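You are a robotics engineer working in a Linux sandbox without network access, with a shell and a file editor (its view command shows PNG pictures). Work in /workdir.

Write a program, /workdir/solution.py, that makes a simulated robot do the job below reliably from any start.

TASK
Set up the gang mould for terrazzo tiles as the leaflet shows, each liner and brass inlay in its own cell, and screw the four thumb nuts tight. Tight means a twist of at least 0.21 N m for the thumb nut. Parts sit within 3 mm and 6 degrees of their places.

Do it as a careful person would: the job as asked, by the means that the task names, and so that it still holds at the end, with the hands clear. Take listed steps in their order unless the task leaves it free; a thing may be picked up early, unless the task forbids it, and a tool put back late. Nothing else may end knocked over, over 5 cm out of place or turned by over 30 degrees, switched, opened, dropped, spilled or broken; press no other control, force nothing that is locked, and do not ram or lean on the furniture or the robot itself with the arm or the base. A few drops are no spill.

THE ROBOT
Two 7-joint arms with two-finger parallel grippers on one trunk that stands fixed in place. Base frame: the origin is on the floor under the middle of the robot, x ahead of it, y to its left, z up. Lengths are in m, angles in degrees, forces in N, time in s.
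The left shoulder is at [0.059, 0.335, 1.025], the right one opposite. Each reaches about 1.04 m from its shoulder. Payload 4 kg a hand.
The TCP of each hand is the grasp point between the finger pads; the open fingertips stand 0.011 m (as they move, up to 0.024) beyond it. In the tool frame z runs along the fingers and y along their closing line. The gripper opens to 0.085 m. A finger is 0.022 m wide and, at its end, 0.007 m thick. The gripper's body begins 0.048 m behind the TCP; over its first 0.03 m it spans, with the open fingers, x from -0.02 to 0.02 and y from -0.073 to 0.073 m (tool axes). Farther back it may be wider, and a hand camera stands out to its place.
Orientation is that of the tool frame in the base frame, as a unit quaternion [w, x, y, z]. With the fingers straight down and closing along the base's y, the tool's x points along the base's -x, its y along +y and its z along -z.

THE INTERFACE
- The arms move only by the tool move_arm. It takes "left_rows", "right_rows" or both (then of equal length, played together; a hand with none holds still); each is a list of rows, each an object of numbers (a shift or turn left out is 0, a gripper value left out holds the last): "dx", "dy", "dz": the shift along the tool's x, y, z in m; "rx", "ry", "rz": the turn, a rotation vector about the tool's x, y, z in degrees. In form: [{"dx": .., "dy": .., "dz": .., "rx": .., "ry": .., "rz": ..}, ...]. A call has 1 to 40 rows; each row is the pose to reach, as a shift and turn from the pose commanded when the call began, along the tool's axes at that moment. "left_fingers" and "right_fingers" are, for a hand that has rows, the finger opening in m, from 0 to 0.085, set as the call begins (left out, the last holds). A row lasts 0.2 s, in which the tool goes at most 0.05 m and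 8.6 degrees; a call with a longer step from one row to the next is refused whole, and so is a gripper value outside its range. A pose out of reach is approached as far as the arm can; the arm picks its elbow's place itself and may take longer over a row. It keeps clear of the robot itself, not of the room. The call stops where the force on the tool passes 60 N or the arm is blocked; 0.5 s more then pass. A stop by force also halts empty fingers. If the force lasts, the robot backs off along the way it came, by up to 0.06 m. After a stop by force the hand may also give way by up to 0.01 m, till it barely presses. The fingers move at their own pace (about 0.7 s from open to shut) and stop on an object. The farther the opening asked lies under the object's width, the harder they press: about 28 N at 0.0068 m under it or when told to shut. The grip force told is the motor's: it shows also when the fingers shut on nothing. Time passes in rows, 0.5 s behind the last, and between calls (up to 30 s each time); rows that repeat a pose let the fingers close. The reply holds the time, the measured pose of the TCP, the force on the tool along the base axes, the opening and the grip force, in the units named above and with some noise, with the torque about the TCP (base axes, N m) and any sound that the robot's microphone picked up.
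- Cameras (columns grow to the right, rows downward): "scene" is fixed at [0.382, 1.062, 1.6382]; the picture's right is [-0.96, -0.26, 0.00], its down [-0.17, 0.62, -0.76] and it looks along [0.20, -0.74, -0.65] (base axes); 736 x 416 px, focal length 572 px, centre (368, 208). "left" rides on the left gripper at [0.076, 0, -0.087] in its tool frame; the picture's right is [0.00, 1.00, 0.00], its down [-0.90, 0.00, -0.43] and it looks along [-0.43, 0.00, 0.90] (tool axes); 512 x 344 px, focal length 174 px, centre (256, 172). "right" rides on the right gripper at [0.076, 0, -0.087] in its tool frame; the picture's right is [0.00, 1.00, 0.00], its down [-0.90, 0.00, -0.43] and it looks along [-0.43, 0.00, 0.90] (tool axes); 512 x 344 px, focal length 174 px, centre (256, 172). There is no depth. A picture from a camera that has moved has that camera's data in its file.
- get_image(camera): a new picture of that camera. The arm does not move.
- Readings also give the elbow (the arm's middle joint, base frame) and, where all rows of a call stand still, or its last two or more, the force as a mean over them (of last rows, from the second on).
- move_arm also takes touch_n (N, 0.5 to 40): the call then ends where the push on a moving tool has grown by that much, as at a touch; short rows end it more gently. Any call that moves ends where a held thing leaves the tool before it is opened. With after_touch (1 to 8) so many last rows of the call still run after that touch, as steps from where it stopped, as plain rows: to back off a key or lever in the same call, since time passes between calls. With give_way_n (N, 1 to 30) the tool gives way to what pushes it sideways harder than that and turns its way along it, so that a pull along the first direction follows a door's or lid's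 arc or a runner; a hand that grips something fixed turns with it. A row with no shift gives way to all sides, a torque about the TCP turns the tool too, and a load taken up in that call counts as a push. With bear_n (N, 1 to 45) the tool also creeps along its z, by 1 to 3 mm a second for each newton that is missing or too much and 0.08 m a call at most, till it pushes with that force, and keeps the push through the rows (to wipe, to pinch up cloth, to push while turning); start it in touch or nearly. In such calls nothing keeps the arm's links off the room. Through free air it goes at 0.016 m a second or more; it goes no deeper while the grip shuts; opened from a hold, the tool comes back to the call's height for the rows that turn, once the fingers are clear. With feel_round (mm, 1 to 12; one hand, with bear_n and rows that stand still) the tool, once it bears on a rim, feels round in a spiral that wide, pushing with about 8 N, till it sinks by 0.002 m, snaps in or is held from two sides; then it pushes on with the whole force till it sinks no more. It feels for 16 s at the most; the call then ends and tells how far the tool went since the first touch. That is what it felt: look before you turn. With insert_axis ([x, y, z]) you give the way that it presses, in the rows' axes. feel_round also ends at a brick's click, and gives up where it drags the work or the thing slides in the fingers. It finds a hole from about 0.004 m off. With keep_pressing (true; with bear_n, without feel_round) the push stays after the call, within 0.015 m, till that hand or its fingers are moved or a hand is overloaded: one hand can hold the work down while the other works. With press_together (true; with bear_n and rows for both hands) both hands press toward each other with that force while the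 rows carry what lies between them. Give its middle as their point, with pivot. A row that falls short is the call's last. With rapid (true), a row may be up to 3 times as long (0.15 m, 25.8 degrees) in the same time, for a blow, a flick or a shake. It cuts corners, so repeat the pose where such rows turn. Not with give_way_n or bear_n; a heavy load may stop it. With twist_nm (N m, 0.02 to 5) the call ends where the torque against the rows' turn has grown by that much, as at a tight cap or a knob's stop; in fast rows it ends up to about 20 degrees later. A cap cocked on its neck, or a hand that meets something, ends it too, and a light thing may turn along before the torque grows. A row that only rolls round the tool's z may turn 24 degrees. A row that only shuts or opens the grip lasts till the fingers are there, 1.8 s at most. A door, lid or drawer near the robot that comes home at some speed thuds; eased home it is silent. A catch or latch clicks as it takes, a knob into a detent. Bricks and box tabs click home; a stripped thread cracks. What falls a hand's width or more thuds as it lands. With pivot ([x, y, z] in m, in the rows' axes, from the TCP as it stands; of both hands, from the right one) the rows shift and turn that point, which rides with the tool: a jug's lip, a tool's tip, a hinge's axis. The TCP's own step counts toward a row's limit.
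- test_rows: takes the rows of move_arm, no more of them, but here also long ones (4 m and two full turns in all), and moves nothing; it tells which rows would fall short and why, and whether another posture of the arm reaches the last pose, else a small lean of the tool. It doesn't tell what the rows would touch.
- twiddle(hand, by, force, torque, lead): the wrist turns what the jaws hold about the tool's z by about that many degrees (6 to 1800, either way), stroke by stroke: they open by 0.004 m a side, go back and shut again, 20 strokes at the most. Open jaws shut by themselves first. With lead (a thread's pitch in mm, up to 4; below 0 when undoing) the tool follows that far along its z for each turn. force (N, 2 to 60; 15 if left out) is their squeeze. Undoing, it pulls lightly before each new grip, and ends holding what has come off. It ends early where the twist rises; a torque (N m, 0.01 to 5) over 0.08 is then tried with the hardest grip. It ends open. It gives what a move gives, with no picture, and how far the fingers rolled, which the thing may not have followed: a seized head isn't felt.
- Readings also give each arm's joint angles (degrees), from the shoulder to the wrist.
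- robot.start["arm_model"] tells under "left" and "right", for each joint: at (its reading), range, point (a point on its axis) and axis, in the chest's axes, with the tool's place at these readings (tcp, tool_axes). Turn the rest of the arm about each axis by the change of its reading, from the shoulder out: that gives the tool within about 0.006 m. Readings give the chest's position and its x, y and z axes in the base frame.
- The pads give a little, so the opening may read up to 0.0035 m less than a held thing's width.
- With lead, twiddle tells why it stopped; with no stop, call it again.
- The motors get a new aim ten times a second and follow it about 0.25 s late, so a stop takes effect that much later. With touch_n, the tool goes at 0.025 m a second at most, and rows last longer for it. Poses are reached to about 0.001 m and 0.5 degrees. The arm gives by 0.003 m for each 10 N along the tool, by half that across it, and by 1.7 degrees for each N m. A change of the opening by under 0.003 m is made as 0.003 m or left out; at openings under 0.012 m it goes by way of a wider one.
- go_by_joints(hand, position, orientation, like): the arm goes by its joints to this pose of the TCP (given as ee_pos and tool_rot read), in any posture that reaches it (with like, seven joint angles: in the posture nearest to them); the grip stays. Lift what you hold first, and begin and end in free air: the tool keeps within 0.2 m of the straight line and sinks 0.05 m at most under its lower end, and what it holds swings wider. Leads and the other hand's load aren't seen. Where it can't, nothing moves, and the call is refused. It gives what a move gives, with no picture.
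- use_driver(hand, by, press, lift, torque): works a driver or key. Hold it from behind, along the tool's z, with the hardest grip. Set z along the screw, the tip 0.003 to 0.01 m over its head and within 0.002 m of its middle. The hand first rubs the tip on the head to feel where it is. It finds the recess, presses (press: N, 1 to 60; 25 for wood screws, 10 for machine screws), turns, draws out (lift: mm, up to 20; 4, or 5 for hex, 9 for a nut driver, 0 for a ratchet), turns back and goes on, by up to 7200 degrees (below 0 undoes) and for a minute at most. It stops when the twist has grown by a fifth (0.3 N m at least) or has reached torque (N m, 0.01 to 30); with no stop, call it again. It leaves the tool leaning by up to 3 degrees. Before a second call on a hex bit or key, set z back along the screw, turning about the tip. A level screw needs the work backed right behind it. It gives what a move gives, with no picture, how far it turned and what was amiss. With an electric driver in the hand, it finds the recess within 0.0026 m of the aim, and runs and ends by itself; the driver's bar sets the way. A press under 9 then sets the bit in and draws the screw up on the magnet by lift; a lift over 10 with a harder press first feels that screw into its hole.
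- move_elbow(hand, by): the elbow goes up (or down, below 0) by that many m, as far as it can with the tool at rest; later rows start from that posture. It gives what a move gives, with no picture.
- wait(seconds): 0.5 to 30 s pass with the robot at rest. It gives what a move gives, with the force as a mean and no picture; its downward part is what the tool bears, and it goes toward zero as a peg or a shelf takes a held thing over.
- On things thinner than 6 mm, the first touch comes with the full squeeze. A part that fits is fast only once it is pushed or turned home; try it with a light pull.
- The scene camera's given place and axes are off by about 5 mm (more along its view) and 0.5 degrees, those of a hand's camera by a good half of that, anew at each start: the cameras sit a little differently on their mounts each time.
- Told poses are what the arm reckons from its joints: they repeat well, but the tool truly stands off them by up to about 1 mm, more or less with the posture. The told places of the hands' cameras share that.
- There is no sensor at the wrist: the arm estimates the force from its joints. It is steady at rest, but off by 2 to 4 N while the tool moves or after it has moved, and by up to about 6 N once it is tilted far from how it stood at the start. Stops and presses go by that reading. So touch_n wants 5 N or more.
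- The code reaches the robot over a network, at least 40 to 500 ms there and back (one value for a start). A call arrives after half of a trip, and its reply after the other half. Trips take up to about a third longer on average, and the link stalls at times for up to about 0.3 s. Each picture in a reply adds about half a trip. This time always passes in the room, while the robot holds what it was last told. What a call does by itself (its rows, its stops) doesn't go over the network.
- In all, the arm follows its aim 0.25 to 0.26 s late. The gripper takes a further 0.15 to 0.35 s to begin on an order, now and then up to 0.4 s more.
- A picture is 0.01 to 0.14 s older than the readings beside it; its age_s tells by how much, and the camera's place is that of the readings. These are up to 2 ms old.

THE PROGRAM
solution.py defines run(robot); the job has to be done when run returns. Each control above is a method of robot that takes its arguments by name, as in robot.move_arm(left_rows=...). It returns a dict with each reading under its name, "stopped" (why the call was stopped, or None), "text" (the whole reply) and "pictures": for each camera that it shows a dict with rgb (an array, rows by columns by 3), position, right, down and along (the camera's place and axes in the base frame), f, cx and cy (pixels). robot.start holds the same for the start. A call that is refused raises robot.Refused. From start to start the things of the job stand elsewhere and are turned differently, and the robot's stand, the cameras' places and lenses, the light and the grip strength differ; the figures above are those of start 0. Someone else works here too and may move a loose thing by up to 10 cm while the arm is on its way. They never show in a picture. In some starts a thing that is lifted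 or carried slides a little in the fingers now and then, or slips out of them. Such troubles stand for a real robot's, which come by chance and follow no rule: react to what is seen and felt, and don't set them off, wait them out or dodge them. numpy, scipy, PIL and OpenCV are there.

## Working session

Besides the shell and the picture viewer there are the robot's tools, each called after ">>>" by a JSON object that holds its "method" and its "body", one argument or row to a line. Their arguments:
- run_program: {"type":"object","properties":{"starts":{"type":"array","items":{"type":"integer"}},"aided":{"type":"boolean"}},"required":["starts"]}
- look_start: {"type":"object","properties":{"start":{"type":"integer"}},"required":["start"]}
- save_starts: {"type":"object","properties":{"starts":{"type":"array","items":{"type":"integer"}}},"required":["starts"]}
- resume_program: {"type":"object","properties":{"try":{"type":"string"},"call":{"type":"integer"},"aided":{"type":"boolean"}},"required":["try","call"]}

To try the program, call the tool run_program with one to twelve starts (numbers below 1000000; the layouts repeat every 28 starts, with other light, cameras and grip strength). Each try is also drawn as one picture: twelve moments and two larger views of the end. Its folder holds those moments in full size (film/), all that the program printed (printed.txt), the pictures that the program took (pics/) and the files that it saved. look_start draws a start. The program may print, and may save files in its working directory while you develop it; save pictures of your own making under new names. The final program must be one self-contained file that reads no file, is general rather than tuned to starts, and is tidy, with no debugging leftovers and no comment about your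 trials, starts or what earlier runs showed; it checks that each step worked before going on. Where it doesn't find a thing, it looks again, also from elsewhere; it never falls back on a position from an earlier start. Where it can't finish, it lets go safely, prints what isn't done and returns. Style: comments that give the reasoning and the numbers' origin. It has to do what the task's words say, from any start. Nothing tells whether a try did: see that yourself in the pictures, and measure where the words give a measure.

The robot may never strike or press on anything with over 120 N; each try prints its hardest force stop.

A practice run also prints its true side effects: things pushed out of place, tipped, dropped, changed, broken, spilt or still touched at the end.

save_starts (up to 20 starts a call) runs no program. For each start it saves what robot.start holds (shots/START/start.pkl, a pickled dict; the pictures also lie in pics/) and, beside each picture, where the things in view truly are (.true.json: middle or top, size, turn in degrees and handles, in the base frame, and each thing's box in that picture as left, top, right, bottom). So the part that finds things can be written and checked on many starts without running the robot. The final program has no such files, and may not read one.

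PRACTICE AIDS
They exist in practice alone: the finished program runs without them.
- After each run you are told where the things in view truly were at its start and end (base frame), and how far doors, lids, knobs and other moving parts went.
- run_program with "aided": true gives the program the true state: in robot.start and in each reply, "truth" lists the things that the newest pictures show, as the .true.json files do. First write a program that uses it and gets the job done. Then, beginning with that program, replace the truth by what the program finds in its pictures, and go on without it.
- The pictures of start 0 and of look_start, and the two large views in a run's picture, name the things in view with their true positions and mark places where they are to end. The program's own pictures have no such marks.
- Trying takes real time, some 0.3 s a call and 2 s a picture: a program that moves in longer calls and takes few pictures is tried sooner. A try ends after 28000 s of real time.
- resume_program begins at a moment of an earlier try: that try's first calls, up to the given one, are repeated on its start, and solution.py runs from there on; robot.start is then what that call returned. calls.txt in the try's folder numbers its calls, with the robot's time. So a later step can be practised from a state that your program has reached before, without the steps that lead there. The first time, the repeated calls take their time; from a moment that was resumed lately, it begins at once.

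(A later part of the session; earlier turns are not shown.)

```bash
cd /workdir; cat src/30_vision.py src/35_find.py
```

```text
# ---------------------------------------------------------------------------
# Pictures, and fitting a model's edges to them
# ---------------------------------------------------------------------------

# Colours are told apart relative to the bench's wood, which takes out the light and
# the camera's cast. Each is a box in (red over blue, green over both, brightness),
# all as logarithms; brass is the wall's colour or the dark inside of an inlay.
COLOURS = {
    "wood": [((-0.2, -0.12, -1.2), (0.4, 0.12, 0.7))],
    "white": [((-0.6, -0.2, 0.18), (-0.16, 0.15, 9))],
    "grey": [((-0.7, -0.2, -1.7), (-0.17, 0.15, 0.35))],
    "dark": [((-0.7, -0.3, -9), (-0.15, 0.2, -0.42)), ((-0.7, -0.3, -9), (0.15, 0.2, -1.2))],
    "blue": [((-9, -0.3, -9), (-0.72, 0.2, 9))],
    "green": [((-9, 0.2, -9), (0.15, 9, 9))],
    "red": [((0.25, -9, -9), (9, -0.3, 9))],
    "yellow": [((0.2, 0.13, -1.3), (9, 9, 9))],
    "brass": [((0.42, -0.2, -9), (9, 9, -0.3)), ((-9, -9, -9), (9, 9, -1.9))],
    "black": [((-9, -9, -9), (9, 9, -1.9))],
}


class View:
    """One picture of a hand camera, with what is needed to measure in it."""

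    def __init__(self, picture, lens, opening):
        self.rgb = np.ascontiguousarray(picture["rgb"], np.uint8)
        self.focal = picture["f"]
        self.centre = np.array([picture["cx"], picture["cy"]]) - 0.5  # pixel middles
        axes = np.column_stack([picture["right"], picture["down"], picture["along"]])
        self.told = shift(*picture["position"])
        self.told[:3, :3] = Rotation.from_matrix(axes).as_matrix()
        self.tool = self.told @ inv(CAMERA)   # finer than the rounded quaternion
        self.lens, self.opening = lens, opening
        smooth = cv2.GaussianBlur(self.rgb.astype(np.float32), (0, 0), 0.6)
        self.slopes = np.concatenate([cv2.Sobel(smooth, cv2.CV_32F, i, 1 - i, scale=1 / 8)
                                      for i in (1, 0)], 2).astype(np.float16)
        self.size = np.array(self.rgb.shape[1::-1])

    def free(self):
        """The pixels that the hand leaves free; its model is coarse, so it is grown by three."""
        hand = self.outline(hand_shape(self.opening).in_view, self.tool)
        return cv2.dilate(hand, np.ones((7, 7))) == 0

    @property
    def camera(self):
        return self.told @ self.lens.mount

    @property
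    def eye(self):
        return self.camera[:3, 3]

    def project(self, points):
        local = apply(inv(self.camera), points)
        return self.focal * local[..., :2] / np.maximum(local[..., 2:], 1e-3) + self.centre

    def on_level(self, pixels, z):
        """Where the sight lines through these pixels meet the height z."""
        flat_rays = (np.asarray(pixels, float) - self.centre) / self.focal
        rays = np.concatenate([flat_rays, np.ones_like(flat_rays[..., :1])], -1)
        rays = rays @ self.camera[:3, :3].T
        return self.eye + rays * ((z - self.eye[2]) / np.minimum(rays[..., 2:], -1e-3))

    def pick(self, image, pixels, *layer):
        """The image's values at the nearest pixels; zero at and beyond its border."""
        column, row = np.moveaxis(pixels.round().astype(int), -1, 0)
        width, height = self.size
        inside = (column > 2) & (row > 2) & (column < width - 3) & (row < height - 3)
        return image[(*layer, row * inside, column * inside)] * inside

    def outline(self, solids, pose):
        """A mask of the pixels that these solids cover."""
        mask = np.zeros(self.rgb.shape[:2], np.uint8)
        for solid in solids:
            corners = np.clip(self.project(apply(pose, solid.corners)), -5000, 5000)
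            cv2.fillConvexPoly(mask, cv2.convexHull(corners.round().astype(np.int32)), 1)
        return mask

    def tones(self):
        red, green, blue = cv2.split(np.log(cv2.GaussianBlur(self.rgb, (0, 0), 0.7) + np.float32(8)))
        return cv2.merge([red - blue, green - (red + blue) / 2, (red + green + blue) / 3])

    def masks(self):
        tones = self.tones() - self.lens.wood
        return {name: sum(cv2.inRange(tones, *box) // 255 for box in boxes) > 0
                for name, boxes in COLOURS.items()}

    def crests(self):
        """For eight directions: how clear an edge runs through each pixel, from 0 to 255."""
        slopes, layers = self.slopes.astype(np.float32), []
        grid = np.stack(np.meshgrid(*map(np.arange, self.size)), -1).astype(np.float32)
        normals = polygon(1, 16)[:8].astype(np.float32)
        steep = [np.linalg.norm(slopes[..., :3] * x + slopes[..., 3:] * y, axis=-1) for x, y in normals]
        for i, across in enumerate(steep):
            ahead, behind = (cv2.remap(across, grid + s * normals[i], None, cv2.INTER_LINEAR)
                             for s in (1, -1))
            peak = (across >= np.maximum(ahead, behind)) & (across > 1.5 * steep[i - 4])
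            layers.append(peak * (across > Matches.FAINT) * across / (across + Matches.CLEAR))
        return (np.array(layers) * 255).astype(np.uint8)

    def ridges(self):
        """The crests, widened by a pixel on each side for a coarse search."""
        return np.array([cv2.add(cv2.dilate(layer, np.ones((3, 3))) // 2, cv2.blur(layer, (3, 3)))
                         for layer in self.crests])

    def ridge_at(self, pixels, normals):
        """How clearly edges with these normals show at the pixels, from 0 to 1."""
        layer = np.round(np.arctan2(normals[..., 1], normals[..., 0]) / np.pi * 8).astype(int) % 8
        return self.pick(self.ridges, pixels, layer) / 255

    def hidden(self, points, things):
        """Which points lie off the picture, behind the hand or behind (shape, pose) things."""
        hidden, camera = ~self.pick(self.free, self.project(points)), self.eye
        for shape, pose in things:
            back = inv(pose)
            eye, local = apply(back, camera), apply(back, points)
            rays, ways = unit(local - eye), shape.middles - eye
            near = (ways ** 2).sum(1) - (rays @ ways.T) ** 2 < shape.radii ** 2
            for i in np.flatnonzero(near.any(0)):
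                some = near[:, i] & ~hidden
                hidden[some] = shape.solids[i].hides(eye, local[some])
        return hidden

    def edges_of(self, shape, pose, others=()):
        """The samples of a shape's edges that this picture should show."""
        samples = shape.samples
        sight = unit(apply(inv(pose), self.eye) - samples[:, :3])
        a, b = (samples[:, 6:9] * sight).sum(1), (samples[:, 9:12] * sight).sum(1)
        samples = samples[np.where(samples[:, 13] > 0, a * b < 0, np.maximum(a, b) > 0.03)]
        return samples[~self.hidden(apply(pose, samples[:, :3]), [(shape, pose), *others])]

    def lay(self, samples, pose):
        """Pixel, normal and length in pixels of edge samples."""
        pixels = self.project(apply(pose, samples[:, :3]))
        ahead = self.project(apply(pose, samples[:, :3] + samples[:, 3:6] * samples[:, 12:13]))
        along = ahead - pixels
        return pixels, unit(along)[:, ::-1] * (1, -1), np.linalg.norm(along, axis=1)

    def contrast(self, pixels, normals):
        """The change of colour per pixel across an edge, and that along it."""
        low = np.clip(pixels.min((0, 1)).astype(int) - 2, 0, self.size - 4)
        high = np.maximum(pixels.max((0, 1)).astype(int) + 4, low + 4)
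        slopes = self.slopes[low[1]:high[1], low[0]:high[0]].astype(np.float32)
        where = (pixels - low).astype(np.float32)
        dx, dy = (cv2.remap(slopes[..., i:i + 3], where, None, cv2.INTER_CUBIC) for i in (0, 3))
        nx, ny = normals[..., :1], normals[..., 1:]
        across = np.linalg.norm(dx * nx + dy * ny, axis=-1)
        along = np.linalg.norm(dx * ny - dy * nx, axis=-1)
        return across, along


class Lens:
    """What is learnt about one camera: its true pose, seen from its told one, and its cast."""

    def __init__(self):
        self.mount, self.wood = np.eye(4), None

    def learn_wood(self, views):
        """Bare wood is the commonest warm, fairly bright tone in pictures of the bench."""
        tones = np.concatenate([view.tones()[:170:3, 130:380:3].reshape(-1, 3) for view in views])
        warm = (tones[:, 0] > 0.12) & (tones[:, 0] < 0.8) & (np.abs(tones[:, 1]) < 0.15)
        bright = tones[:, 2] > np.percentile(tones[warm, 2], 15)
        self.wood = np.median(tones[warm & bright], 0)


class Matches:
    """The edges that a picture shows near a model's edges, up to three for each sample."""

    STEP = 0.5      # pixels between the points of a profile
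    FAINT = 3.0     # grey levels per pixel: about what grain and wood figure give
    CLEAR = 10.0    # an edge of this contrast counts half

    def __init__(self, view, samples, pose, reach):
        self.view, self.samples = view, samples
        self.pixels, self.normals, length = view.lay(samples, pose)
        self.length = np.minimum(length, 3.0)
        offsets = np.arange(-reach - self.STEP, reach + 1.5 * self.STEP, self.STEP)
        normals = self.normals[:, None]
        across, along = view.contrast(self.pixels[:, None] + normals * offsets[:, None], normals)
        before, here, after = across[:, :-2], across[:, 1:-1], across[:, 2:]
        peak = (here > before) & (here >= after) & (here > self.FAINT)
        peak &= here > 1.5 * along[:, 1:-1]
        where = offsets[1:-1] + self.STEP * 0.5 * (before - after) / np.minimum(
            before - 2 * here + after, -1e-6)
        strength = np.where(peak, here / (here + self.CLEAR), 0.0)
        best = np.argsort(-strength, axis=1)[:, :3]
        self.strength = np.take_along_axis(strength, best, 1)
        self.offset = np.take_along_axis(np.where(peak, where, 0.0), best, 1)

    def errors(self, pose, scale):
        """Points, their misses in pixels, and weights that fade out beyond the scale."""
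        points = apply(pose, self.samples[:, :3])
        moved = ((self.view.project(points) - self.pixels) * self.normals).sum(1)
        miss = moved[:, None] - self.offset
        weight = self.strength * np.exp(-0.5 * (miss / scale) ** 2)
        rows, best = np.arange(len(miss)), weight.argmax(1)
        return points, miss[rows, best], weight[rows, best] * self.length

    def gradient(self, points):
        """How each miss changes as its point moves in the room."""
        local = apply(inv(self.view.camera), points)
        depth = local[:, 2:]
        outward = (self.normals * local[:, :2]).sum(1, keepdims=True) / depth
        return (np.c_[self.normals, -outward] * self.view.focal / depth) @ self.view.camera[:3, :3].T


def lever(points, gradient, frame):
    """Change of the misses with a small step of the points in the given frame."""
    local, pull = apply(inv(frame), points), gradient @ frame[:3, :3]
    return np.c_[pull, np.cross(local, pull)]


def spread(x, y, z, rx, ry, rz):
    """Standard deviations of a pose along and about its own axes, from mm and degrees."""
    return np.array([x * MM, y * MM, z * MM, rx * DEG, ry * DEG, rz * DEG])


# Neighbouring samples of an edge err together, so a pixel of edge tells far less
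# than its own scatter suggests; this weighs the picture against what is known.
PIXEL_NOISE = 1.0


class Fit:
    """A pose with the share of the model's visible edge length that the pictures confirm."""

    def __init__(self, pose, support=0.0, length=0.0):
        self.pose, self.support, self.length = pose, support, length


def fit_shape(shape, start, views, loose, others=(), reaches=(3, 2, 1.5), axes=np.eye(4), first=None):
    """Fit a pose to the pictures, within the deviations `loose` from the start along the shape's `axes`.

    Edges are sought within `reaches` pixels, in turn, beginning from the start or a `first` guess.
    """
    pose, matches = start if first is None else first, []
    for reach in reaches:
        seen = [(view, view.edges_of(shape, pose, others)) for view in views]
        matches = [Matches(view, samples, pose, reach) for view, samples in seen if len(samples)]
        for scale in np.array([0.6, 0.45, 0.3, 0.3]) * reach:
            normal = np.diag(loose ** -2.0)
            pull = -to_step(inv(start @ axes) @ pose @ axes) / loose ** 2
            for match in matches:
                points, miss, weight = match.errors(pose, scale)
                rate = lever(points, match.gradient(points), pose @ axes)
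                weight = weight / max(PIXEL_NOISE, scale) ** 2
                normal = normal + rate.T @ (rate * weight[:, None])
                pull = pull - rate.T @ (miss * weight)
            pose = pose @ axes @ from_step(np.linalg.solve(normal, pull)) @ inv(axes)
    length = sum(match.length.sum() for match in matches)
    support = sum(match.errors(pose, 0.7)[2].sum() for match in matches)
    return Fit(pose, support / max(length, 1.0), length)


def fit_mount(views):
    """Find the camera's true place on its mount from where it sees the open finger pads."""
    lens, prior = views[0].lens, spread(1.6, 1.6, 3, 0.2, 0.2, 0.2) ** -2.0   # its usual error
    # The pads have parallel edges a few pixels apart, so all likely shifts are tried first.
    steps = np.arange(-7, 7.1, 0.7) * MM
    offsets, score = np.array(list(itertools.product(steps, steps, 1.5 * steps[::2]))), 0.0
    for view in views:
        samples = pad_edges(view.opening)
        points = apply(view.tool, samples[:, :3]) - (offsets @ view.told[:3, :3].T)[:, None]
        score += view.ridge_at(view.project(points), view.lay(samples, view.tool)[1]).mean(1)
    lens.mount = shift(*offsets[score.argmax()])
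    for reach in (2, 1.5, 1.5):
        matches = [Matches(view, pad_edges(view.opening), view.tool, reach) for view in views]
        for scale in np.array([0.6, 0.45, 0.3, 0.3]) * reach:
            normal, pull = np.diag(prior), -prior * to_step(lens.mount)
            for match in matches:
                points, miss, weight = match.errors(match.view.tool, scale)
                rate = -lever(points, match.gradient(points), match.view.camera)
                weight = weight / max(PIXEL_NOISE, scale) ** 2
                normal = normal + rate.T @ (rate * weight[:, None])
                pull = pull - rate.T @ (miss * weight)
            lens.mount = lens.mount @ from_step(np.linalg.solve(normal, pull))


# ---------------------------------------------------------------------------
# Finding parts: colour says where to try, the edges say what lies there and how
# ---------------------------------------------------------------------------

LEVELS = (TABLE, BOARD, BOARD + 8 * MM)   # the third is the rack's battens
BENCH = np.array([(FRONT, -0.72), (0.95, 0.76)])   # the part of it that the hands can reach
CELL = 2 * MM                        # grid of the colour maps
FOUND = 0.14                         # least merit of a true find
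CLEARLY = 0.2                        # the same where any attitude is tried, as chance then fits better
STANDING = spread(3, 3, 1, 0.05, 0.05, 6)   # doubts about a first guess, and about a part seen before
LEANING = spread(3, 3, 1.5, 6, 6, 6)
KNOWN = spread(3, 3, 0.3, 0.05, 0.05, 6)
HABIT = 1.15                         # how much better a new reading must fit than the old one


def level_grid(area, z):
    xs, ys = (np.arange(low, high, CELL) for low, high in area.T)
    return np.stack([*np.meshgrid(xs, ys), np.full((len(ys), len(xs)), z)], -1)


def nearness(view, points):
    """Near pictures count most: they are the sharpest and show the least sheen."""
    return ((points - view.eye) ** 2).sum(-1) ** -3


def colour_map(colour, views, area, z):
    """For each place at height z, the share of the pictures that show this colour there."""
    points = level_grid(area, z)
    hits, total = np.zeros((2, *points.shape[:2]), np.float32)
    for view in views:
        pixels = view.project(points)
        weight = view.pick(view.free, pixels) * nearness(view, points)
        hits += weight * view.pick(view.masks[colour], pixels)
        total += weight
    return hits / np.maximum(total, 1.0), points


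def footprint(kind, yaw):
    """A filter that answers 1 to a patch with the kind's outline and nothing around it."""
    half = int(np.hypot(*kind.size[:2]) / 2 / CELL) + 6
    corners = apply(turn(Z, yaw), kind.corners)[:, :2] / CELL + half
    inside = np.zeros((2 * half + 1,) * 2, np.uint8)
    cv2.fillConvexPoly(inside, cv2.convexHull(corners.round().astype(np.int32)), 1)
    ring = cv2.dilate(inside, np.ones((11, 11))) - cv2.dilate(inside, np.ones((3, 3)))
    return (inside / inside.sum() - 0.7 * ring / ring.sum()).astype(np.float32)


def guesses(kind, views, area, count, taken=()):
    """Level poses at which the kind's colour fills its outline, best first."""
    oblong = kind.size[:2].max() > 1.3 * kind.size[:2].min()
    yaws = np.arange(0, 180, max(3.0, 0.6 / kind.size[:2].max())) if oblong else [0.0]
    top = PLATE * MM if kind is BASE else kind.size[2] * (1.0 if kind.size[0] > 0.2 else 0.7)
    levels = [TABLE] if kind is BASE else LEVELS[::2] if kind.size[0] > 0.2 else [BOARD]
    peaks = None
    for level in levels:
        seen, points = colour_map(kind.colour, views, area, level + top)
        for other, pose in taken:
            local = apply(inv(pose), points)[..., :2]
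            seen[(np.abs(local) < other.size[:2] / 2 + 2 * MM).all(-1)] = 0
        for yaw in yaws:
            score = cv2.filter2D(seen, -1, footprint(kind, yaw), borderType=cv2.BORDER_CONSTANT)
            layer = np.stack([score, np.full_like(score, yaw), np.full_like(score, level)], -1)
            peaks = layer if peaks is None else np.where(layer[..., :1] > peaks[..., :1], layer, peaks)
    poses = []
    while len(poses) < count and peaks[..., 0].max() > 0.25:
        at = np.unravel_index(peaks[..., 0].argmax(), seen.shape)
        poses.append(flat(*points[at][:2], peaks[at][2], peaks[at][1]))
        local = apply(inv(poses[-1]), points)[..., :2]
        peaks[(np.abs(local) < 0.7 * kind.size[:2] + 3 * MM).all(-1), 0] = 0
    return poses


def best_views(kind, pose, views, count):
    """The pictures that show the most of a part's edges; of one hand, as the two differ a little."""
    lengths = [view.lay(view.edges_of(kind.shape, pose), pose)[2].sum() for view in views]
    good = [views[i] for i in np.argsort(lengths)[::-1] if lengths[i] > 0.12 * max(lengths)]
    return [view for view in good if view.lens is good[0].lens][:count]


def merit(kind, fit, views, others):
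    """A fit's support, lowered where the pictures show other colours or edges within its outline."""
    coloured = covered = explained = total = 1.0
    for view in views:
        outline = view.outline(kind.shape.solids, fit.pose)
        free = view.outline(kind.shape.vague, fit.pose) == 0
        for shape, pose in others:
            if pose[2, 3] + shape.middles[:, 2].max() > fit.pose[2, 3]:
                free &= view.outline(shape.solids, pose) == 0
        drawn = np.zeros_like(outline)
        samples = view.edges_of(kind.shape, fit.pose, others)
        for share in np.linspace(-0.5, 0.5, 5):
            points = samples[:, :3] + share * samples[:, 3:6] * samples[:, 12:13]
            column, row = view.project(apply(fit.pose, points)).round().astype(int).clip(0, view.size - 1).T
            drawn[row, column] = 1
        near = (cv2.dilate(outline, np.ones((7, 7))) > 0) & view.free
        edges, free = view.crests[:, near].max(0) ** 2.0, free[near]
        drawn = cv2.dilate(drawn, np.ones((3, 3)))[near] > 0
        # Over other parts, stray edges may be theirs; there the usual three quarters count as explained.
        explained += edges @ (drawn * np.where(free, 1.0, 0.75))
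        total += edges @ (drawn | free)
        shown = view.masks[kind.colour]
        if kind is NUTS and apply(inv(fit.pose), view.eye)[2] < 0:   # its hub faces the camera
            hub = view.outline(kind.shape.solids[1:], fit.pose) > 0
            shown = np.where(hub, view.masks["brass"] | view.masks["yellow"], shown)
        coloured += (shown & view.free)[outline > 0].sum()
        covered += view.free[outline > 0].sum()
    return fit.support * min(1.0, 0.2 + coloured / covered) * explained / total


def attitudes(kind, guess):
    """The ways in which a part may lie at a guessed place, in groups of like poses."""
    long = kind.size[0] > 0.1
    if kind.period < 180:
        yaws = np.arange(0, max(kind.period, 1), 10)
    else:
        yaws = [flip + off * (1.5 if long else 4) for flip in range(0, kind.period, 180)
                for off in range(-2, 3)]
    middle = apply(guess, kind.middle)
    turns = [turn(Z, yaw_of(guess) + yaw) for yaw in yaws]
    for level in {BASE: [TABLE], DIVIDERS: [BOARD]}.get(kind, LEVELS[::2] if long else LEVELS[:2]):
        yield [shift(*middle[:2], level) @ spin for spin in turns]
    if kind in (SIDES, STRAPS):   # a bar that lies off centre tips over one of the rack's battens
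        yield [shift(*middle[:2], LEVELS[2]) @ spin @ turn(Y, lean) for lean in (-5, 5) for spin in turns]
    # A small part may lean, with its low edge on the bench and its foot on a board's edge.
    for lean in () if kind.size[0] > 0.07 else (13,) if kind.size[0] > 0.04 else (19, 30, 42):
        poses = [shift(*middle[:2]) @ turn(axis, lean) @ shift(*-kind.middle) @ spin
                 for axis in (X, -X, Y, -Y) for spin in turns]
        yield [rested(kind, pose, TABLE) for pose in poses]


def lattice(first, second, reach=(9, 9), step=1.5):
    """Shifts along two directions, up to so many mm."""
    steps = [np.arange(-far, far + 0.1, step) * MM for far in reach]
    return np.array(list(itertools.product(*steps))) @ [first, second]


def sweep(kind, poses, offsets, views, others):
    """The poses, each at its best offset by the edges and the colour under the model, best first."""
    scores = []
    for pose in poses:
        edges, colour, lengths = np.zeros(len(offsets)), 0.0, 1e-6
        for view in views:
            samples = view.edges_of(kind.shape, pose, others)
            if not len(samples):
                continue
            _, normals, length = view.lay(samples, pose)
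            count = 150 if kind.size[0] > 0.1 else 70
            some = np.linspace(0, len(samples) - 1, count).astype(int)
            pixels = view.project(apply(pose, np.r_[samples[some, :3], kind.body]) + offsets[:, None])
            free = view.pick(view.free, pixels)
            ridges = view.ridge_at(pixels[:, :count], normals[some]) * free[:, :count]
            hits = view.pick(view.masks[kind.colour], pixels[:, count:]) * free[:, count:]
            edges += length.sum() * ridges.mean(1)
            colour += length.sum() * hits.sum(1) / np.maximum(free[:, count:].sum(1), 1)
            lengths += length.sum()
        scores.append(edges / lengths * (0.3 + colour / lengths))
    return [shift(*offsets[scores[i].argmax()]) @ poses[i] for i in np.argsort(-np.max(scores, 1))]


def settle(kind, start, views, others, room, doubt):
    """Fit a resting part from a start, within a doubt along the room's axes. Gives merit and pose."""
    axes = inv(start) @ shift(*apply(start, kind.middle))
    fit = fit_shape(kind.shape, start, views, doubt * (1, 1, 1, 1, 1, 1 if kind.period or askew(start) else 0.01), others, axes=axes)
    score, pose = merit(kind, fit, views, others), fit.pose
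    if doubt is LEANING:   # it has more freedom to match by chance
        score *= 0.93 if tilt_of(pose) > 0.55 * tilt_of(start) else 0.0
    else:
        pose = shift(*apply(pose, kind.middle)) @ turn(Z, yaw_of(pose @ inv(start))) @ inv(axes)
    # Depth is what pictures tell worst: slide along the sight line till the lowest corner is on a level.
    sight, low = pose[:3, 3] - views[0].eye, apply(pose, kind.corners)[:, 2].min()
    rise = min(np.r_[LEVELS, apply(start, kind.corners)[:, 2].min()] - low, key=abs)
    pose = shift(*sight * rise / sight[2]) @ pose
    return score * (room.bears(kind, pose) if room else 1.0), pose


def best(finds):
    return max(finds, key=lambda find: find[0])


def identify(kind, guess, views, others, room):
    """The best pose of a kind of part near a guessed one, with its merit."""
    views, finds = best_views(kind, guess, views, 3), [(0.0, guess)]
    for poses in attitudes(kind, guess) if views else ():
        finds += [settle(kind, pose, views, others, room, STANDING if upright(pose) else LEANING)
                  for pose in sweep(kind, poses, lattice(X, Y), views, others)[:2]]
    return best(finds)


def follow_up(kind, pose, view, others, room):
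    """A resting part's pose in a new picture. A bar moved along itself looks much the same."""
    along = unit(pose[:3, 0] * (1, 1, 0)) if kind.size[0] > 0.1 else X
    offsets = lattice(along, np.cross(Z, along), (105 if kind.size[0] > 0.1 else 9, 9))
    score, near = settle(kind, pose, [view], others, room, KNOWN)
    swept = sweep(kind, [pose], offsets, [view], others)[0]
    return best([(score * HABIT, near), settle(kind, swept, [view], others, room, KNOWN)])


def find_board(kind, load, beside, views):
    """The pose of the board under some points and beside others: its rim is a step up in brightness."""
    reach = kind.size[:2] + 0.02
    points = level_grid(np.array([load.mean(0)[:2] - reach, load.mean(0)[:2] + reach]), BOARD)
    steps, total = np.zeros((2, 2, *points.shape[:2]), np.float32)
    for view in views:
        pixels, tones = view.project(points), view.tones() - view.lens.wood
        wood = view.free & (cv2.inRange(tones, *COLOURS["wood"][0]) > 0)
        bright = view.pick(tones[..., 2], pixels)
        weight = view.pick(wood, pixels) * nearness(view, points)
        for axis in (0, 1):
            both = np.minimum(np.roll(weight, 1, 1 - axis), np.roll(weight, -1, 1 - axis))
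            step = np.roll(bright, -1, 1 - axis) - np.roll(bright, 1, 1 - axis)
            steps[axis] += both * np.clip(step, -0.15, 0.15)
            total[axis] += both
    steps /= np.maximum(total, 1.0)
    finds = []
    half = int(np.hypot(*kind.size[:2]) / 2 / CELL) + 2
    for yaw in np.arange(-8, 8.1, 0.7):
        corners = apply(turn(Z, yaw), np.c_[rectangle(*kind.size[:2]), np.zeros(4)])[:, :2]
        score = 0.0
        for i, (axis, sign) in enumerate(((1, 1), (0, -1), (1, -1), (0, 1))):
            line = np.zeros((2 * half + 1,) * 2, np.uint8)
            ends = ((corners[[i, (i + 1) % 4]] / CELL + half) * 16).round().astype(int)
            cv2.line(line, *map(tuple, ends.tolist()), 255, 1, cv2.LINE_AA, 4)
            edge = cv2.filter2D(sign * steps[axis], -1, line / np.float32(line.sum()))
            score = score + np.sqrt(np.maximum(edge, 0))   # four fair edges beat one strong one
        for marks, weight, margin in ((load, 0.6 / len(load), 0.0), (beside, -0.3, -0.005)):
            for mark in marks:
                local = apply(turn(Z, -yaw), mark - points)[..., :2]
                score += weight * (np.abs(local) < kind.size[:2] / 2 + margin).all(-1)
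        score[points[..., 0] - kind.size[0] / 2 < FRONT + 0.015] = 0   # not the bench's own edge
        at = np.unravel_index(score.argmax(), score.shape)
        finds.append((score[at], flat(*points[at][:2], TABLE, yaw)))
    return best(finds)[1]
```

```bash
cd /workdir; cat src/37_strays.py src/40_arms.py
```

```text
# ---------------------------------------------------------------------------
# Finding a part that has fallen, and may lie anywhere and anyhow
# ---------------------------------------------------------------------------

class Evidence:
    """What a picture says about a missing part: each pixel votes for it or against it.

    A pixel of the part's colour votes for it, unless a known thing there accounts for that colour.
    Deep shadow, which takes all colour away, has no vote.
    """

    # In shade or sheen these are taken for one another.
    ALIKE = {"grey": ("grey", "dark"), "dark": ("dark", "grey"), "brass": ("brass", "yellow"),
             "yellow": ("yellow", "brass")}
    CHANCE = 0.25   # how clear an edge seems along any line through a cluttered picture
    BAND = 8        # pixels: an edge counts as much as a band of votes this wide

    def __init__(self, view, colour, things):
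        self.view, alike = view, self.ALIKE.get(colour, [colour])
        ends = view.on_level(np.stack(np.meshgrid(*map(np.arange, view.size)), -1), TABLE)
        shares, known = np.ones(ends.shape[:2]), np.zeros(ends.shape[:2], np.uint8)
        for thing in things:
            back = inv(thing.pose)
            for solid in thing.kind.shape.solids:
                at = np.nonzero(view.outline([solid], thing.pose))
                enters = solid.span(apply(back, view.eye), apply(back, ends[at]), 0.0)[0]
                wall = view.eye[2] + enters * (TABLE - view.eye[2]) < thing.middle[2] + thing.kind.size[2] / 2 - MM
                same = (thing.kind.colour in alike) | (wall & (thing.kind is SIDES and "grey" in alike))
                known[at] = np.where(enters < shares[at], same, known[at])
                shares[at] = np.minimum(shares[at], enters)
        self.depth = (shares * np.linalg.norm(ends - view.eye, axis=-1)).astype(np.float32)
        shown = view.masks[colour] & ~(view.masks["black"] & (colour == "brass"))
        shown |= view.masks["yellow"] & (colour == "brass")
        shown &= (cv2.dilate(known, np.ones((5, 5))) == 0) & (ends[..., 0] > FRONT - 0.02)
        hub = ("brass", "yellow") * (colour == "dark")   # a nut's, which may be up
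        against = ~np.any([view.masks[name] for name in ("black", *alike, *hub)], 0)
        self.votes = cv2.GaussianBlur((shown * np.float32(1) - against) * view.free, (0, 0), 1.0)

    def sees(self, points):
        """The points' pixels, and which of the points no known thing hides."""
        pixels, distance = self.view.project(points), np.linalg.norm(points - self.view.eye, axis=-1)
        return pixels, self.view.pick(self.depth, pixels) > (distance - 3 * MM) * self.view.pick(self.view.free, pixels)

    def at(self, points):
        pixels, seen = self.sees(points)
        return self.view.pick(self.votes, pixels) * seen

    def weigh(self, surface, edges):
        """The votes within the outline of a surface and the clearness of its edges, in square pixels.

        Both hold many poses' samples, in the room. Also tells which points of the surface are seen.
        """
        view, (points, normals), (places, along, a, b) = self.view, surface, edges
        (pixels, seen), sight = self.sees(points), view.eye - points
        area = np.maximum((normals * sight).sum(-1), 0) * view.focal ** 2 / (sight ** 2).sum(-1) ** 1.5
        votes = (area * view.pick(self.votes, pixels) * seen).sum(-1)
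        (pixels, shown), sight = self.sees(places), view.eye - places
        along = view.project(places + along) - pixels
        shown &= (np.maximum((a * sight).sum(-1), (b * sight).sum(-1)) > 0) & view.pick(view.free, pixels)
        clear = view.ridge_at(pixels, along[..., ::-1] * (1, -1)) - self.CHANCE
        return votes + self.BAND * (clear * shown * np.linalg.norm(along, axis=-1)).sum(-1), seen


def traces(kind, evidence, area, trail, count):
    """Where the pictures agree most that there is something of the kind's colour, near a trail of points."""
    blur, layers = min(kind.size[:2].min() / 4 + 0.004, 0.012) / CELL, []
    heights = TABLE + np.arange(6, 60, 8) * MM
    for z in heights:
        points, votes, total = level_grid(area, z), 0.0, 1.0
        for one in evidence:
            weight = one.view.pick(one.view.free, one.view.project(points)) * nearness(one.view, points)
            votes, total = votes + weight * np.maximum(one.at(points), -0.3), total + weight
        layers.append(cv2.GaussianBlur(np.maximum(votes / total, 0), (0, 0), blur))
    score, height, found = np.max(layers, 0), heights[np.argmax(layers, 0)], []
    # A part that falls comes to rest within a hand's breadth or so, and nobody moves one farther.
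    score /= 1 + (KDTree(np.array(trail)[:, :2]).query(points[..., :2])[0] / 0.1) ** 4
    while len(found) < count and score.max() > 0.05:
        at = np.unravel_index(score.argmax(), score.shape)
        found.append(np.r_[points[at][:2], height[at]])
        score[np.linalg.norm(points - points[at], axis=-1) < 0.05] = 0
    return found


def surface_of(kind, count):
    """Points scattered evenly over a kind's hull, and its outward normals there."""
    hull, random = ConvexHull(kind.corners), np.random.default_rng(0)
    corners = kind.corners[hull.simplices]
    areas = np.linalg.norm(np.cross(corners[:, 1] - corners[:, 0], corners[:, 2] - corners[:, 0]), axis=1)
    faces = np.searchsorted(np.cumsum(areas), (np.arange(count) + 0.5) / count * areas.sum())
    shares = random.dirichlet(np.ones(3), count)
    return (corners[faces] * shares[..., None]).sum(1), hull.equations[faces, :3] * hull.area / count


def grope(kind, point, evidence, count):
    """Poses near a point at which the kind's outline takes in the most votes, best first.

    Many random poses each climb by random steps that get smaller.
    """
    random = np.random.default_rng(0)
    surface = np.array(surface_of(kind, 120))
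    edges = kind.shape.samples[kind.shape.samples[:, 13] == 0]
    stride = len(edges) / 120
    edges = edges[(np.arange(120) * stride).astype(int)]
    edges = np.array([edges[:, :3], edges[:, 3:6] * edges[:, 12:13] * stride, edges[:, 6:9], edges[:, 9:12]])
    for samples in (surface, edges):
        samples[0] -= kind.middle
    arms = np.sqrt((kind.size ** 2).sum() - kind.size ** 2) / 2   # how far a turn about each axis carries the corners
    whole = sum(np.linalg.norm(surface[1], axis=1).sum() / 4 * one.view.focal ** 2 / ((point - one.view.eye) ** 2).sum()
                for one in evidence)

    def votes(turns, places):
        placed = [samples[:, None] @ np.swapaxes(turns, 1, 2) for samples in (surface, edges)]
        for samples in placed:
            samples[0] += places[:, None]
        scores, seen = zip(*[one.weigh(*placed) for one in evidence])
        # What no picture sees of the surface is likely sunk into something, and counts twice against it.
        return sum(scores) - 2 * whole * (1 - np.any(seen, 0).mean(1))

    turns, places = Rotation.random(400, random).as_matrix(), np.tile(point, (400, 1))
    scores = votes(turns, places)
    for number, step in enumerate(np.geomspace(kind.size.max() / 5, 0.5 * MM, 200)):
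        turned = turns @ Rotation.from_rotvec(random.normal(0, np.minimum(step / arms, 0.5), places.shape)).as_matrix()
        moved = places + (turns @ random.normal(0, step * kind.size ** 0.5 / kind.size.max() ** 0.5 / 2, places.shape)[..., None])[..., 0]
        trials = votes(turned, moved)
        better = trials > scores
        turns[better], places[better], scores[better] = turned[better], moved[better], trials[better]
        keep = np.argsort(-scores)[:max(400 - 3 * number, 60)]
        turns, places, scores = turns[keep], places[keep], scores[keep]
    poses = []
    for rotation, place in zip(turns, places):
        pose = shift(*place)
        pose[:3, :3] = rotation
        pose = pose @ shift(*-kind.middle)
        if all(differ(kind, pose, other) > 3 * MM for other in poses):
            poses.append(pose)
    return poses[:count]


def differ(kind, a, b):
    """How far the corners of a part in one pose are at most from those in another."""
    return np.linalg.norm(apply(a, kind.corners)[:, None] - apply(b, kind.corners), axis=-1).min(1).max()


def flipped(kind, pose):
    """The poses in which a part's main body has the same outline as in this one."""
    core = shift(*kind.middle if kind is DIVIDERS else kind.shape.solids[0].middle)
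    return [pose @ core @ turn(axis, 180) @ inv(core) for axis in (X, Y, Z)]


def squared(kind, pose):
    """A pose that is close to one of the part's ways to lie on a level, made exactly that."""
    faces = kind.hull.normals @ pose[:3, :3].T
    down = faces[faces[:, 2].argmin()]
    if down[2] < -np.cos(4 * DEG):
        middle = shift(*apply(pose, kind.middle))
        pose = middle @ from_step(np.r_[0, 0, 0, np.cross(Z, down)]) @ inv(middle) @ pose
    # A part that is the same either way up is taken to be upright.
    return flipped(kind, pose)[1] if kind.reversible and tilt_of(pose) > 90 else pose


def locate(kind, point, evidence, others, room):
    """The best pose of a part that lies near a point in any attitude, with its merit."""
    views = [one.view for one in evidence]

    def refined(start, doubt):
        fit = fit_shape(kind.shape, start, views, doubt, others, (4, 3, 2, 1.5), shift(*kind.middle))
        return merit(kind, fit, views, others) * room.bears(kind, fit.pose), fit.pose

    doubt, starts = spread(3, 3, 3, 8, 8, 8), grope(kind, point, evidence, 8)
    finds = [refined(pose, doubt) for start in starts for pose in [start] + flipped(kind, start)]
    finds += [refined(pose, doubt) for pose in [best(finds)[1]] + flipped(kind, best(finds)[1])]
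    score, pose = best(finds)
    return score, squared(kind, pose)


# ---------------------------------------------------------------------------
# The arms
# ---------------------------------------------------------------------------

HANDS = ("left", "right")
SIGN = {"left": 1, "right": -1}          # the right arm is the left one's mirror image
DOWN = turn(Y, 180)                      # fingers down, camera toward the robot
UPPER_ARM, FOREARM, WRIST = 0.4208, 0.3143, 0.3095   # lengths, from the arm model
REACH = 0.731                            # shoulder to wrist, with the elbow still bent by 12 degrees
OPEN = 0.085


def shoulder(hand):
    return np.array([0.06, 0.33 * SIGN[hand], 1.025])


def posture(hand, tools):
    """For tool poses (one or many): shoulder-to-wrist distance and joint angles, elbow up."""
    mirror = np.array([1, SIGN[hand], 1])
    axes = tools[..., :3, :3] * mirror * mirror[:, None]
    way = (tools[..., :3, 3] - WRIST * tools[..., :3, 2] - shoulder(hand)) * mirror
    stretch = np.linalg.norm(way, axis=-1)
    span = np.clip(stretch, 0.2, UPPER_ARM + FOREARM - 1e-4)
    heading = np.arctan2(way[..., 1], way[..., 0])
    lift = np.arccos(way[..., 2] / stretch) - np.arccos(
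        (UPPER_ARM ** 2 + span ** 2 - FOREARM ** 2) / (2 * UPPER_ARM * span))
    bend = np.arccos((span ** 2 - UPPER_ARM ** 2 - FOREARM ** 2) / (2 * UPPER_ARM * FOREARM))
    forearm = Rotation.from_euler("ZY", np.stack([heading, lift + bend], -1).reshape(-1, 2))
    wrist = np.swapaxes(forearm.as_matrix().reshape(axes.shape), -1, -2) @ axes
    joints = [-heading, lift, 0 * lift, bend, np.arctan2(wrist[..., 1, 2], wrist[..., 0, 2]),
              np.arccos(np.clip(wrist[..., 2, 2], -1, 1)), np.arctan2(-wrist[..., 2, 1], wrist[..., 2, 0])]
    return stretch, np.stack(joints, -1) / DEG


def tool_pose(position, twist, lean=np.zeros(3)):
    """Fingers down, leant by a rotation vector and then twisted about the vertical (degrees)."""
    return shift(*position) @ turn(Z, twist) @ turn(lean, 1) @ DOWN


def twist_and_lean(tool):
    twist = yaw_of(tool @ DOWN)
    return twist, to_step(turn(Z, -twist) @ tool @ DOWN)[3:] / DEG


def within_reach(hand, tool):
    """The tool pose, drawn level toward the shoulder as far as its reach demands."""
    way = tool[:3, 3] - WRIST * tool[:3, 2] - shoulder(hand)
    level = np.linalg.norm(way[:2])
    excess = level - np.sqrt(max(REACH ** 2 - way[2] ** 2, 0.01))
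    return shift(*(-way[:2] / level * excess)) @ tool if excess > 0 else tool


def path(hand, start, goal, pace=0.04, swing=8.0):
    """Poses from start to goal, at most `pace` m and `swing` degrees apart."""
    (twist, lean), (last_twist, last_lean) = twist_and_lean(start), twist_and_lean(goal)
    # The last joint cannot go round, so the twist goes the way that this joint has to.
    change = posture(hand, goal)[1] - posture(hand, start)[1]
    wanted = -SIGN[hand] * (change[6] + change[0] + 0.5 * change[4])
    twisting = wanted + wrap(last_twist - twist - wanted)
    if max(apart(start, goal) / np.array([0.1, 15])) < 1:
        twisting = wrap(twisting)
    way, leaning = goal[:3, 3] - start[:3, 3], last_lean - lean
    angle = np.hypot(np.linalg.norm(leaning), twisting)
    for count in itertools.count(int(max(np.linalg.norm(way) / pace, angle / swing)) + 1):
        poses = [within_reach(hand, tool_pose(
            start[:3, 3] + share * way, twist + share * twisting, lean + share * leaning))
            for share in np.arange(1, count + 1) / count]
        steps = np.array([apart(a, b) for a, b in zip([start] + poses, poses)])
        if (steps.max(0) < (0.049, 8.5)).all() or count > 150:   # a row's limits
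            return poses


def passable(hand, poses):
    """Whether the wrist can follow these poses: off its stops and never straight."""
    wrist = posture(hand, np.array(poses))[1][:, 4:]
    return (np.abs(wrist) < (150, 115, 168)).all() and wrist[:, 1].min() > 12 and (
        np.abs(np.diff(wrist, axis=0)) < 35).all()


def abreast(poses, point):
    """The pose on the way through the poses that is nearest to a point."""
    way = [a @ from_step(share * to_step(inv(a) @ b))
           for a, b in zip(poses, poses[1:]) for share in np.linspace(0, 1, 21)]
    return min(way, key=lambda pose: np.linalg.norm(pose[:3, 3] - point))


class Arm:
    """One arm with its gripper and camera."""

    STICK = spread(0.3, 0.3, 0.3, 0.12, 0.12, 0.12)   # how far the tool comes to rest off its aim

    def __init__(self, robot, hand, readings):
        self.robot, self.hand, self.readings = robot, hand, readings
        self.lens, self.home = Lens(), self.pose
        self.resync()

    @property
    def pose(self):
        w, x, y, z = self.readings[self.hand + "_tool_rot"]
        pose = shift(*self.readings[self.hand + "_ee_pos"])
        pose[:3, :3] = Rotation.from_quat([x, y, z, w]).as_matrix()
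        return pose

    @property
    def joints(self):
        return np.array(self.readings[self.hand + "_joint angles"])

    @property
    def opening(self):
        return self.readings[self.hand + "_gripper_width"]

    @property
    def force(self):
        mean = self.readings.get(self.hand + "_mean force")
        return np.array(mean or self.readings[self.hand + "_force"])

    def note(self, reply):
        for hand in HANDS:
            self.readings.pop(hand + "_mean force", None)
        self.readings.update(reply)
        return reply["stopped"]

    def resync(self, aim=None):
        """Rows count from the commanded pose; where a call has lost track of it, take a guess."""
        self.aim, self.doubt = self.pose if aim is None else aim, np.diag((3 * self.STICK) ** 2)

    def follow(self, goal):
        """Keep track of the commanded pose over a free move, with a Kalman filter.

        Rows are relative, so a slight error of the aim's turn grows into a shift on a
        long move; and a single reading is off by as much as the joints stick.
        """
        back = inv(goal) @ self.aim
        carry = np.kron(np.eye(2), back[:3, :3])
        carry[:3, 3:] = np.cross(back[:3, 3], back[:3, :3].T).T
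        doubt = carry @ self.doubt @ carry.T + np.diag((0.3 * self.STICK) ** 2)
        gain = doubt @ np.linalg.inv(doubt + np.diag(self.STICK ** 2))
        self.aim = goal @ from_step(gain @ to_step(inv(goal) @ self.pose))
        self.doubt = doubt - gain @ doubt
        if self.is_off(goal):
            self.resync()

    def is_off(self, goal):
        return max(apart(goal, self.pose) / np.array([3 * MM, 2])) > 1

    def rows(self, poses):
        steps = [to_step(inv(self.aim) @ pose) / (1, 1, 1, DEG, DEG, DEG) for pose in poses]
        return [dict(zip(("dx", "dy", "dz", "rx", "ry", "rz"), map(float, step))) for step in steps]

    def play(self, poses, fingers=None, free=True, **options):
        """Go through the poses, one a row; returns why the arm stopped early, if it did."""
        if fingers is not None:
            options[self.hand + "_fingers"] = float(np.clip(fingers, 0.0, OPEN))
        while poses:
            # A call has 40 rows at most, and a row's rotation must stay under half a turn.
            count = next((i for i, pose in enumerate(poses[:40])
                          if apart(self.aim, pose)[1] > 170), min(len(poses), 40))
            batch, poses = poses[:count], poses[count:]
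            options[self.hand + "_rows"] = self.rows(batch)
            stopped = self.note(self.robot.move_arm(**options))
            if stopped and "touch_n" in options:   # the command stays on the way, abreast of the tool
                self.resync(abreast([self.aim] + batch, self.pose[:3, 3]))
            elif stopped or "bear_n" in options:
                self.resync()
            elif "out of reach" in self.readings["text"] and self.is_off(batch[-1]):
                self.resync()
                stopped = "the arm fell short"
            elif free and not poses:
                self.follow(batch[-1])
            else:
                self.aim = batch[-1]
            if stopped:
                return stopped
        return None

    def move(self, *goals, pace=0.04, **options):
        poses = []
        for goal in goals:
            poses += path(self.hand, poses[-1] if poses else self.aim, goal, pace)
        return self.play(poses + poses[-1:], **options)

    def press(self, *goals, pace, force):
        """A move that may end in contact; tells whether the push grew to this force."""
        return self.move(*goals, pace=pace, touch_n=force, free=False) and self.readings["stopped"]

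    def swing(self, goal):
        """Go by the joints into the elbow-up posture, which leaves the wrist the most play."""
        goal = within_reach(self.hand, goal)
        x, y, z, w = Rotation.from_matrix(goal[:3, :3]).as_quat()
        try:
            self.note(self.robot.go_by_joints(
                hand=self.hand, position=goal[:3, 3].tolist(), orientation=[w, x, y, z],
                like=posture(self.hand, goal)[1].tolist()))
        except self.robot.Refused:
            return False
        self.resync()
        return True

    def look(self):
        picture = self.robot.get_image(camera=self.hand)["pictures"][self.hand]
        return View(picture, self.lens, self.opening)
```

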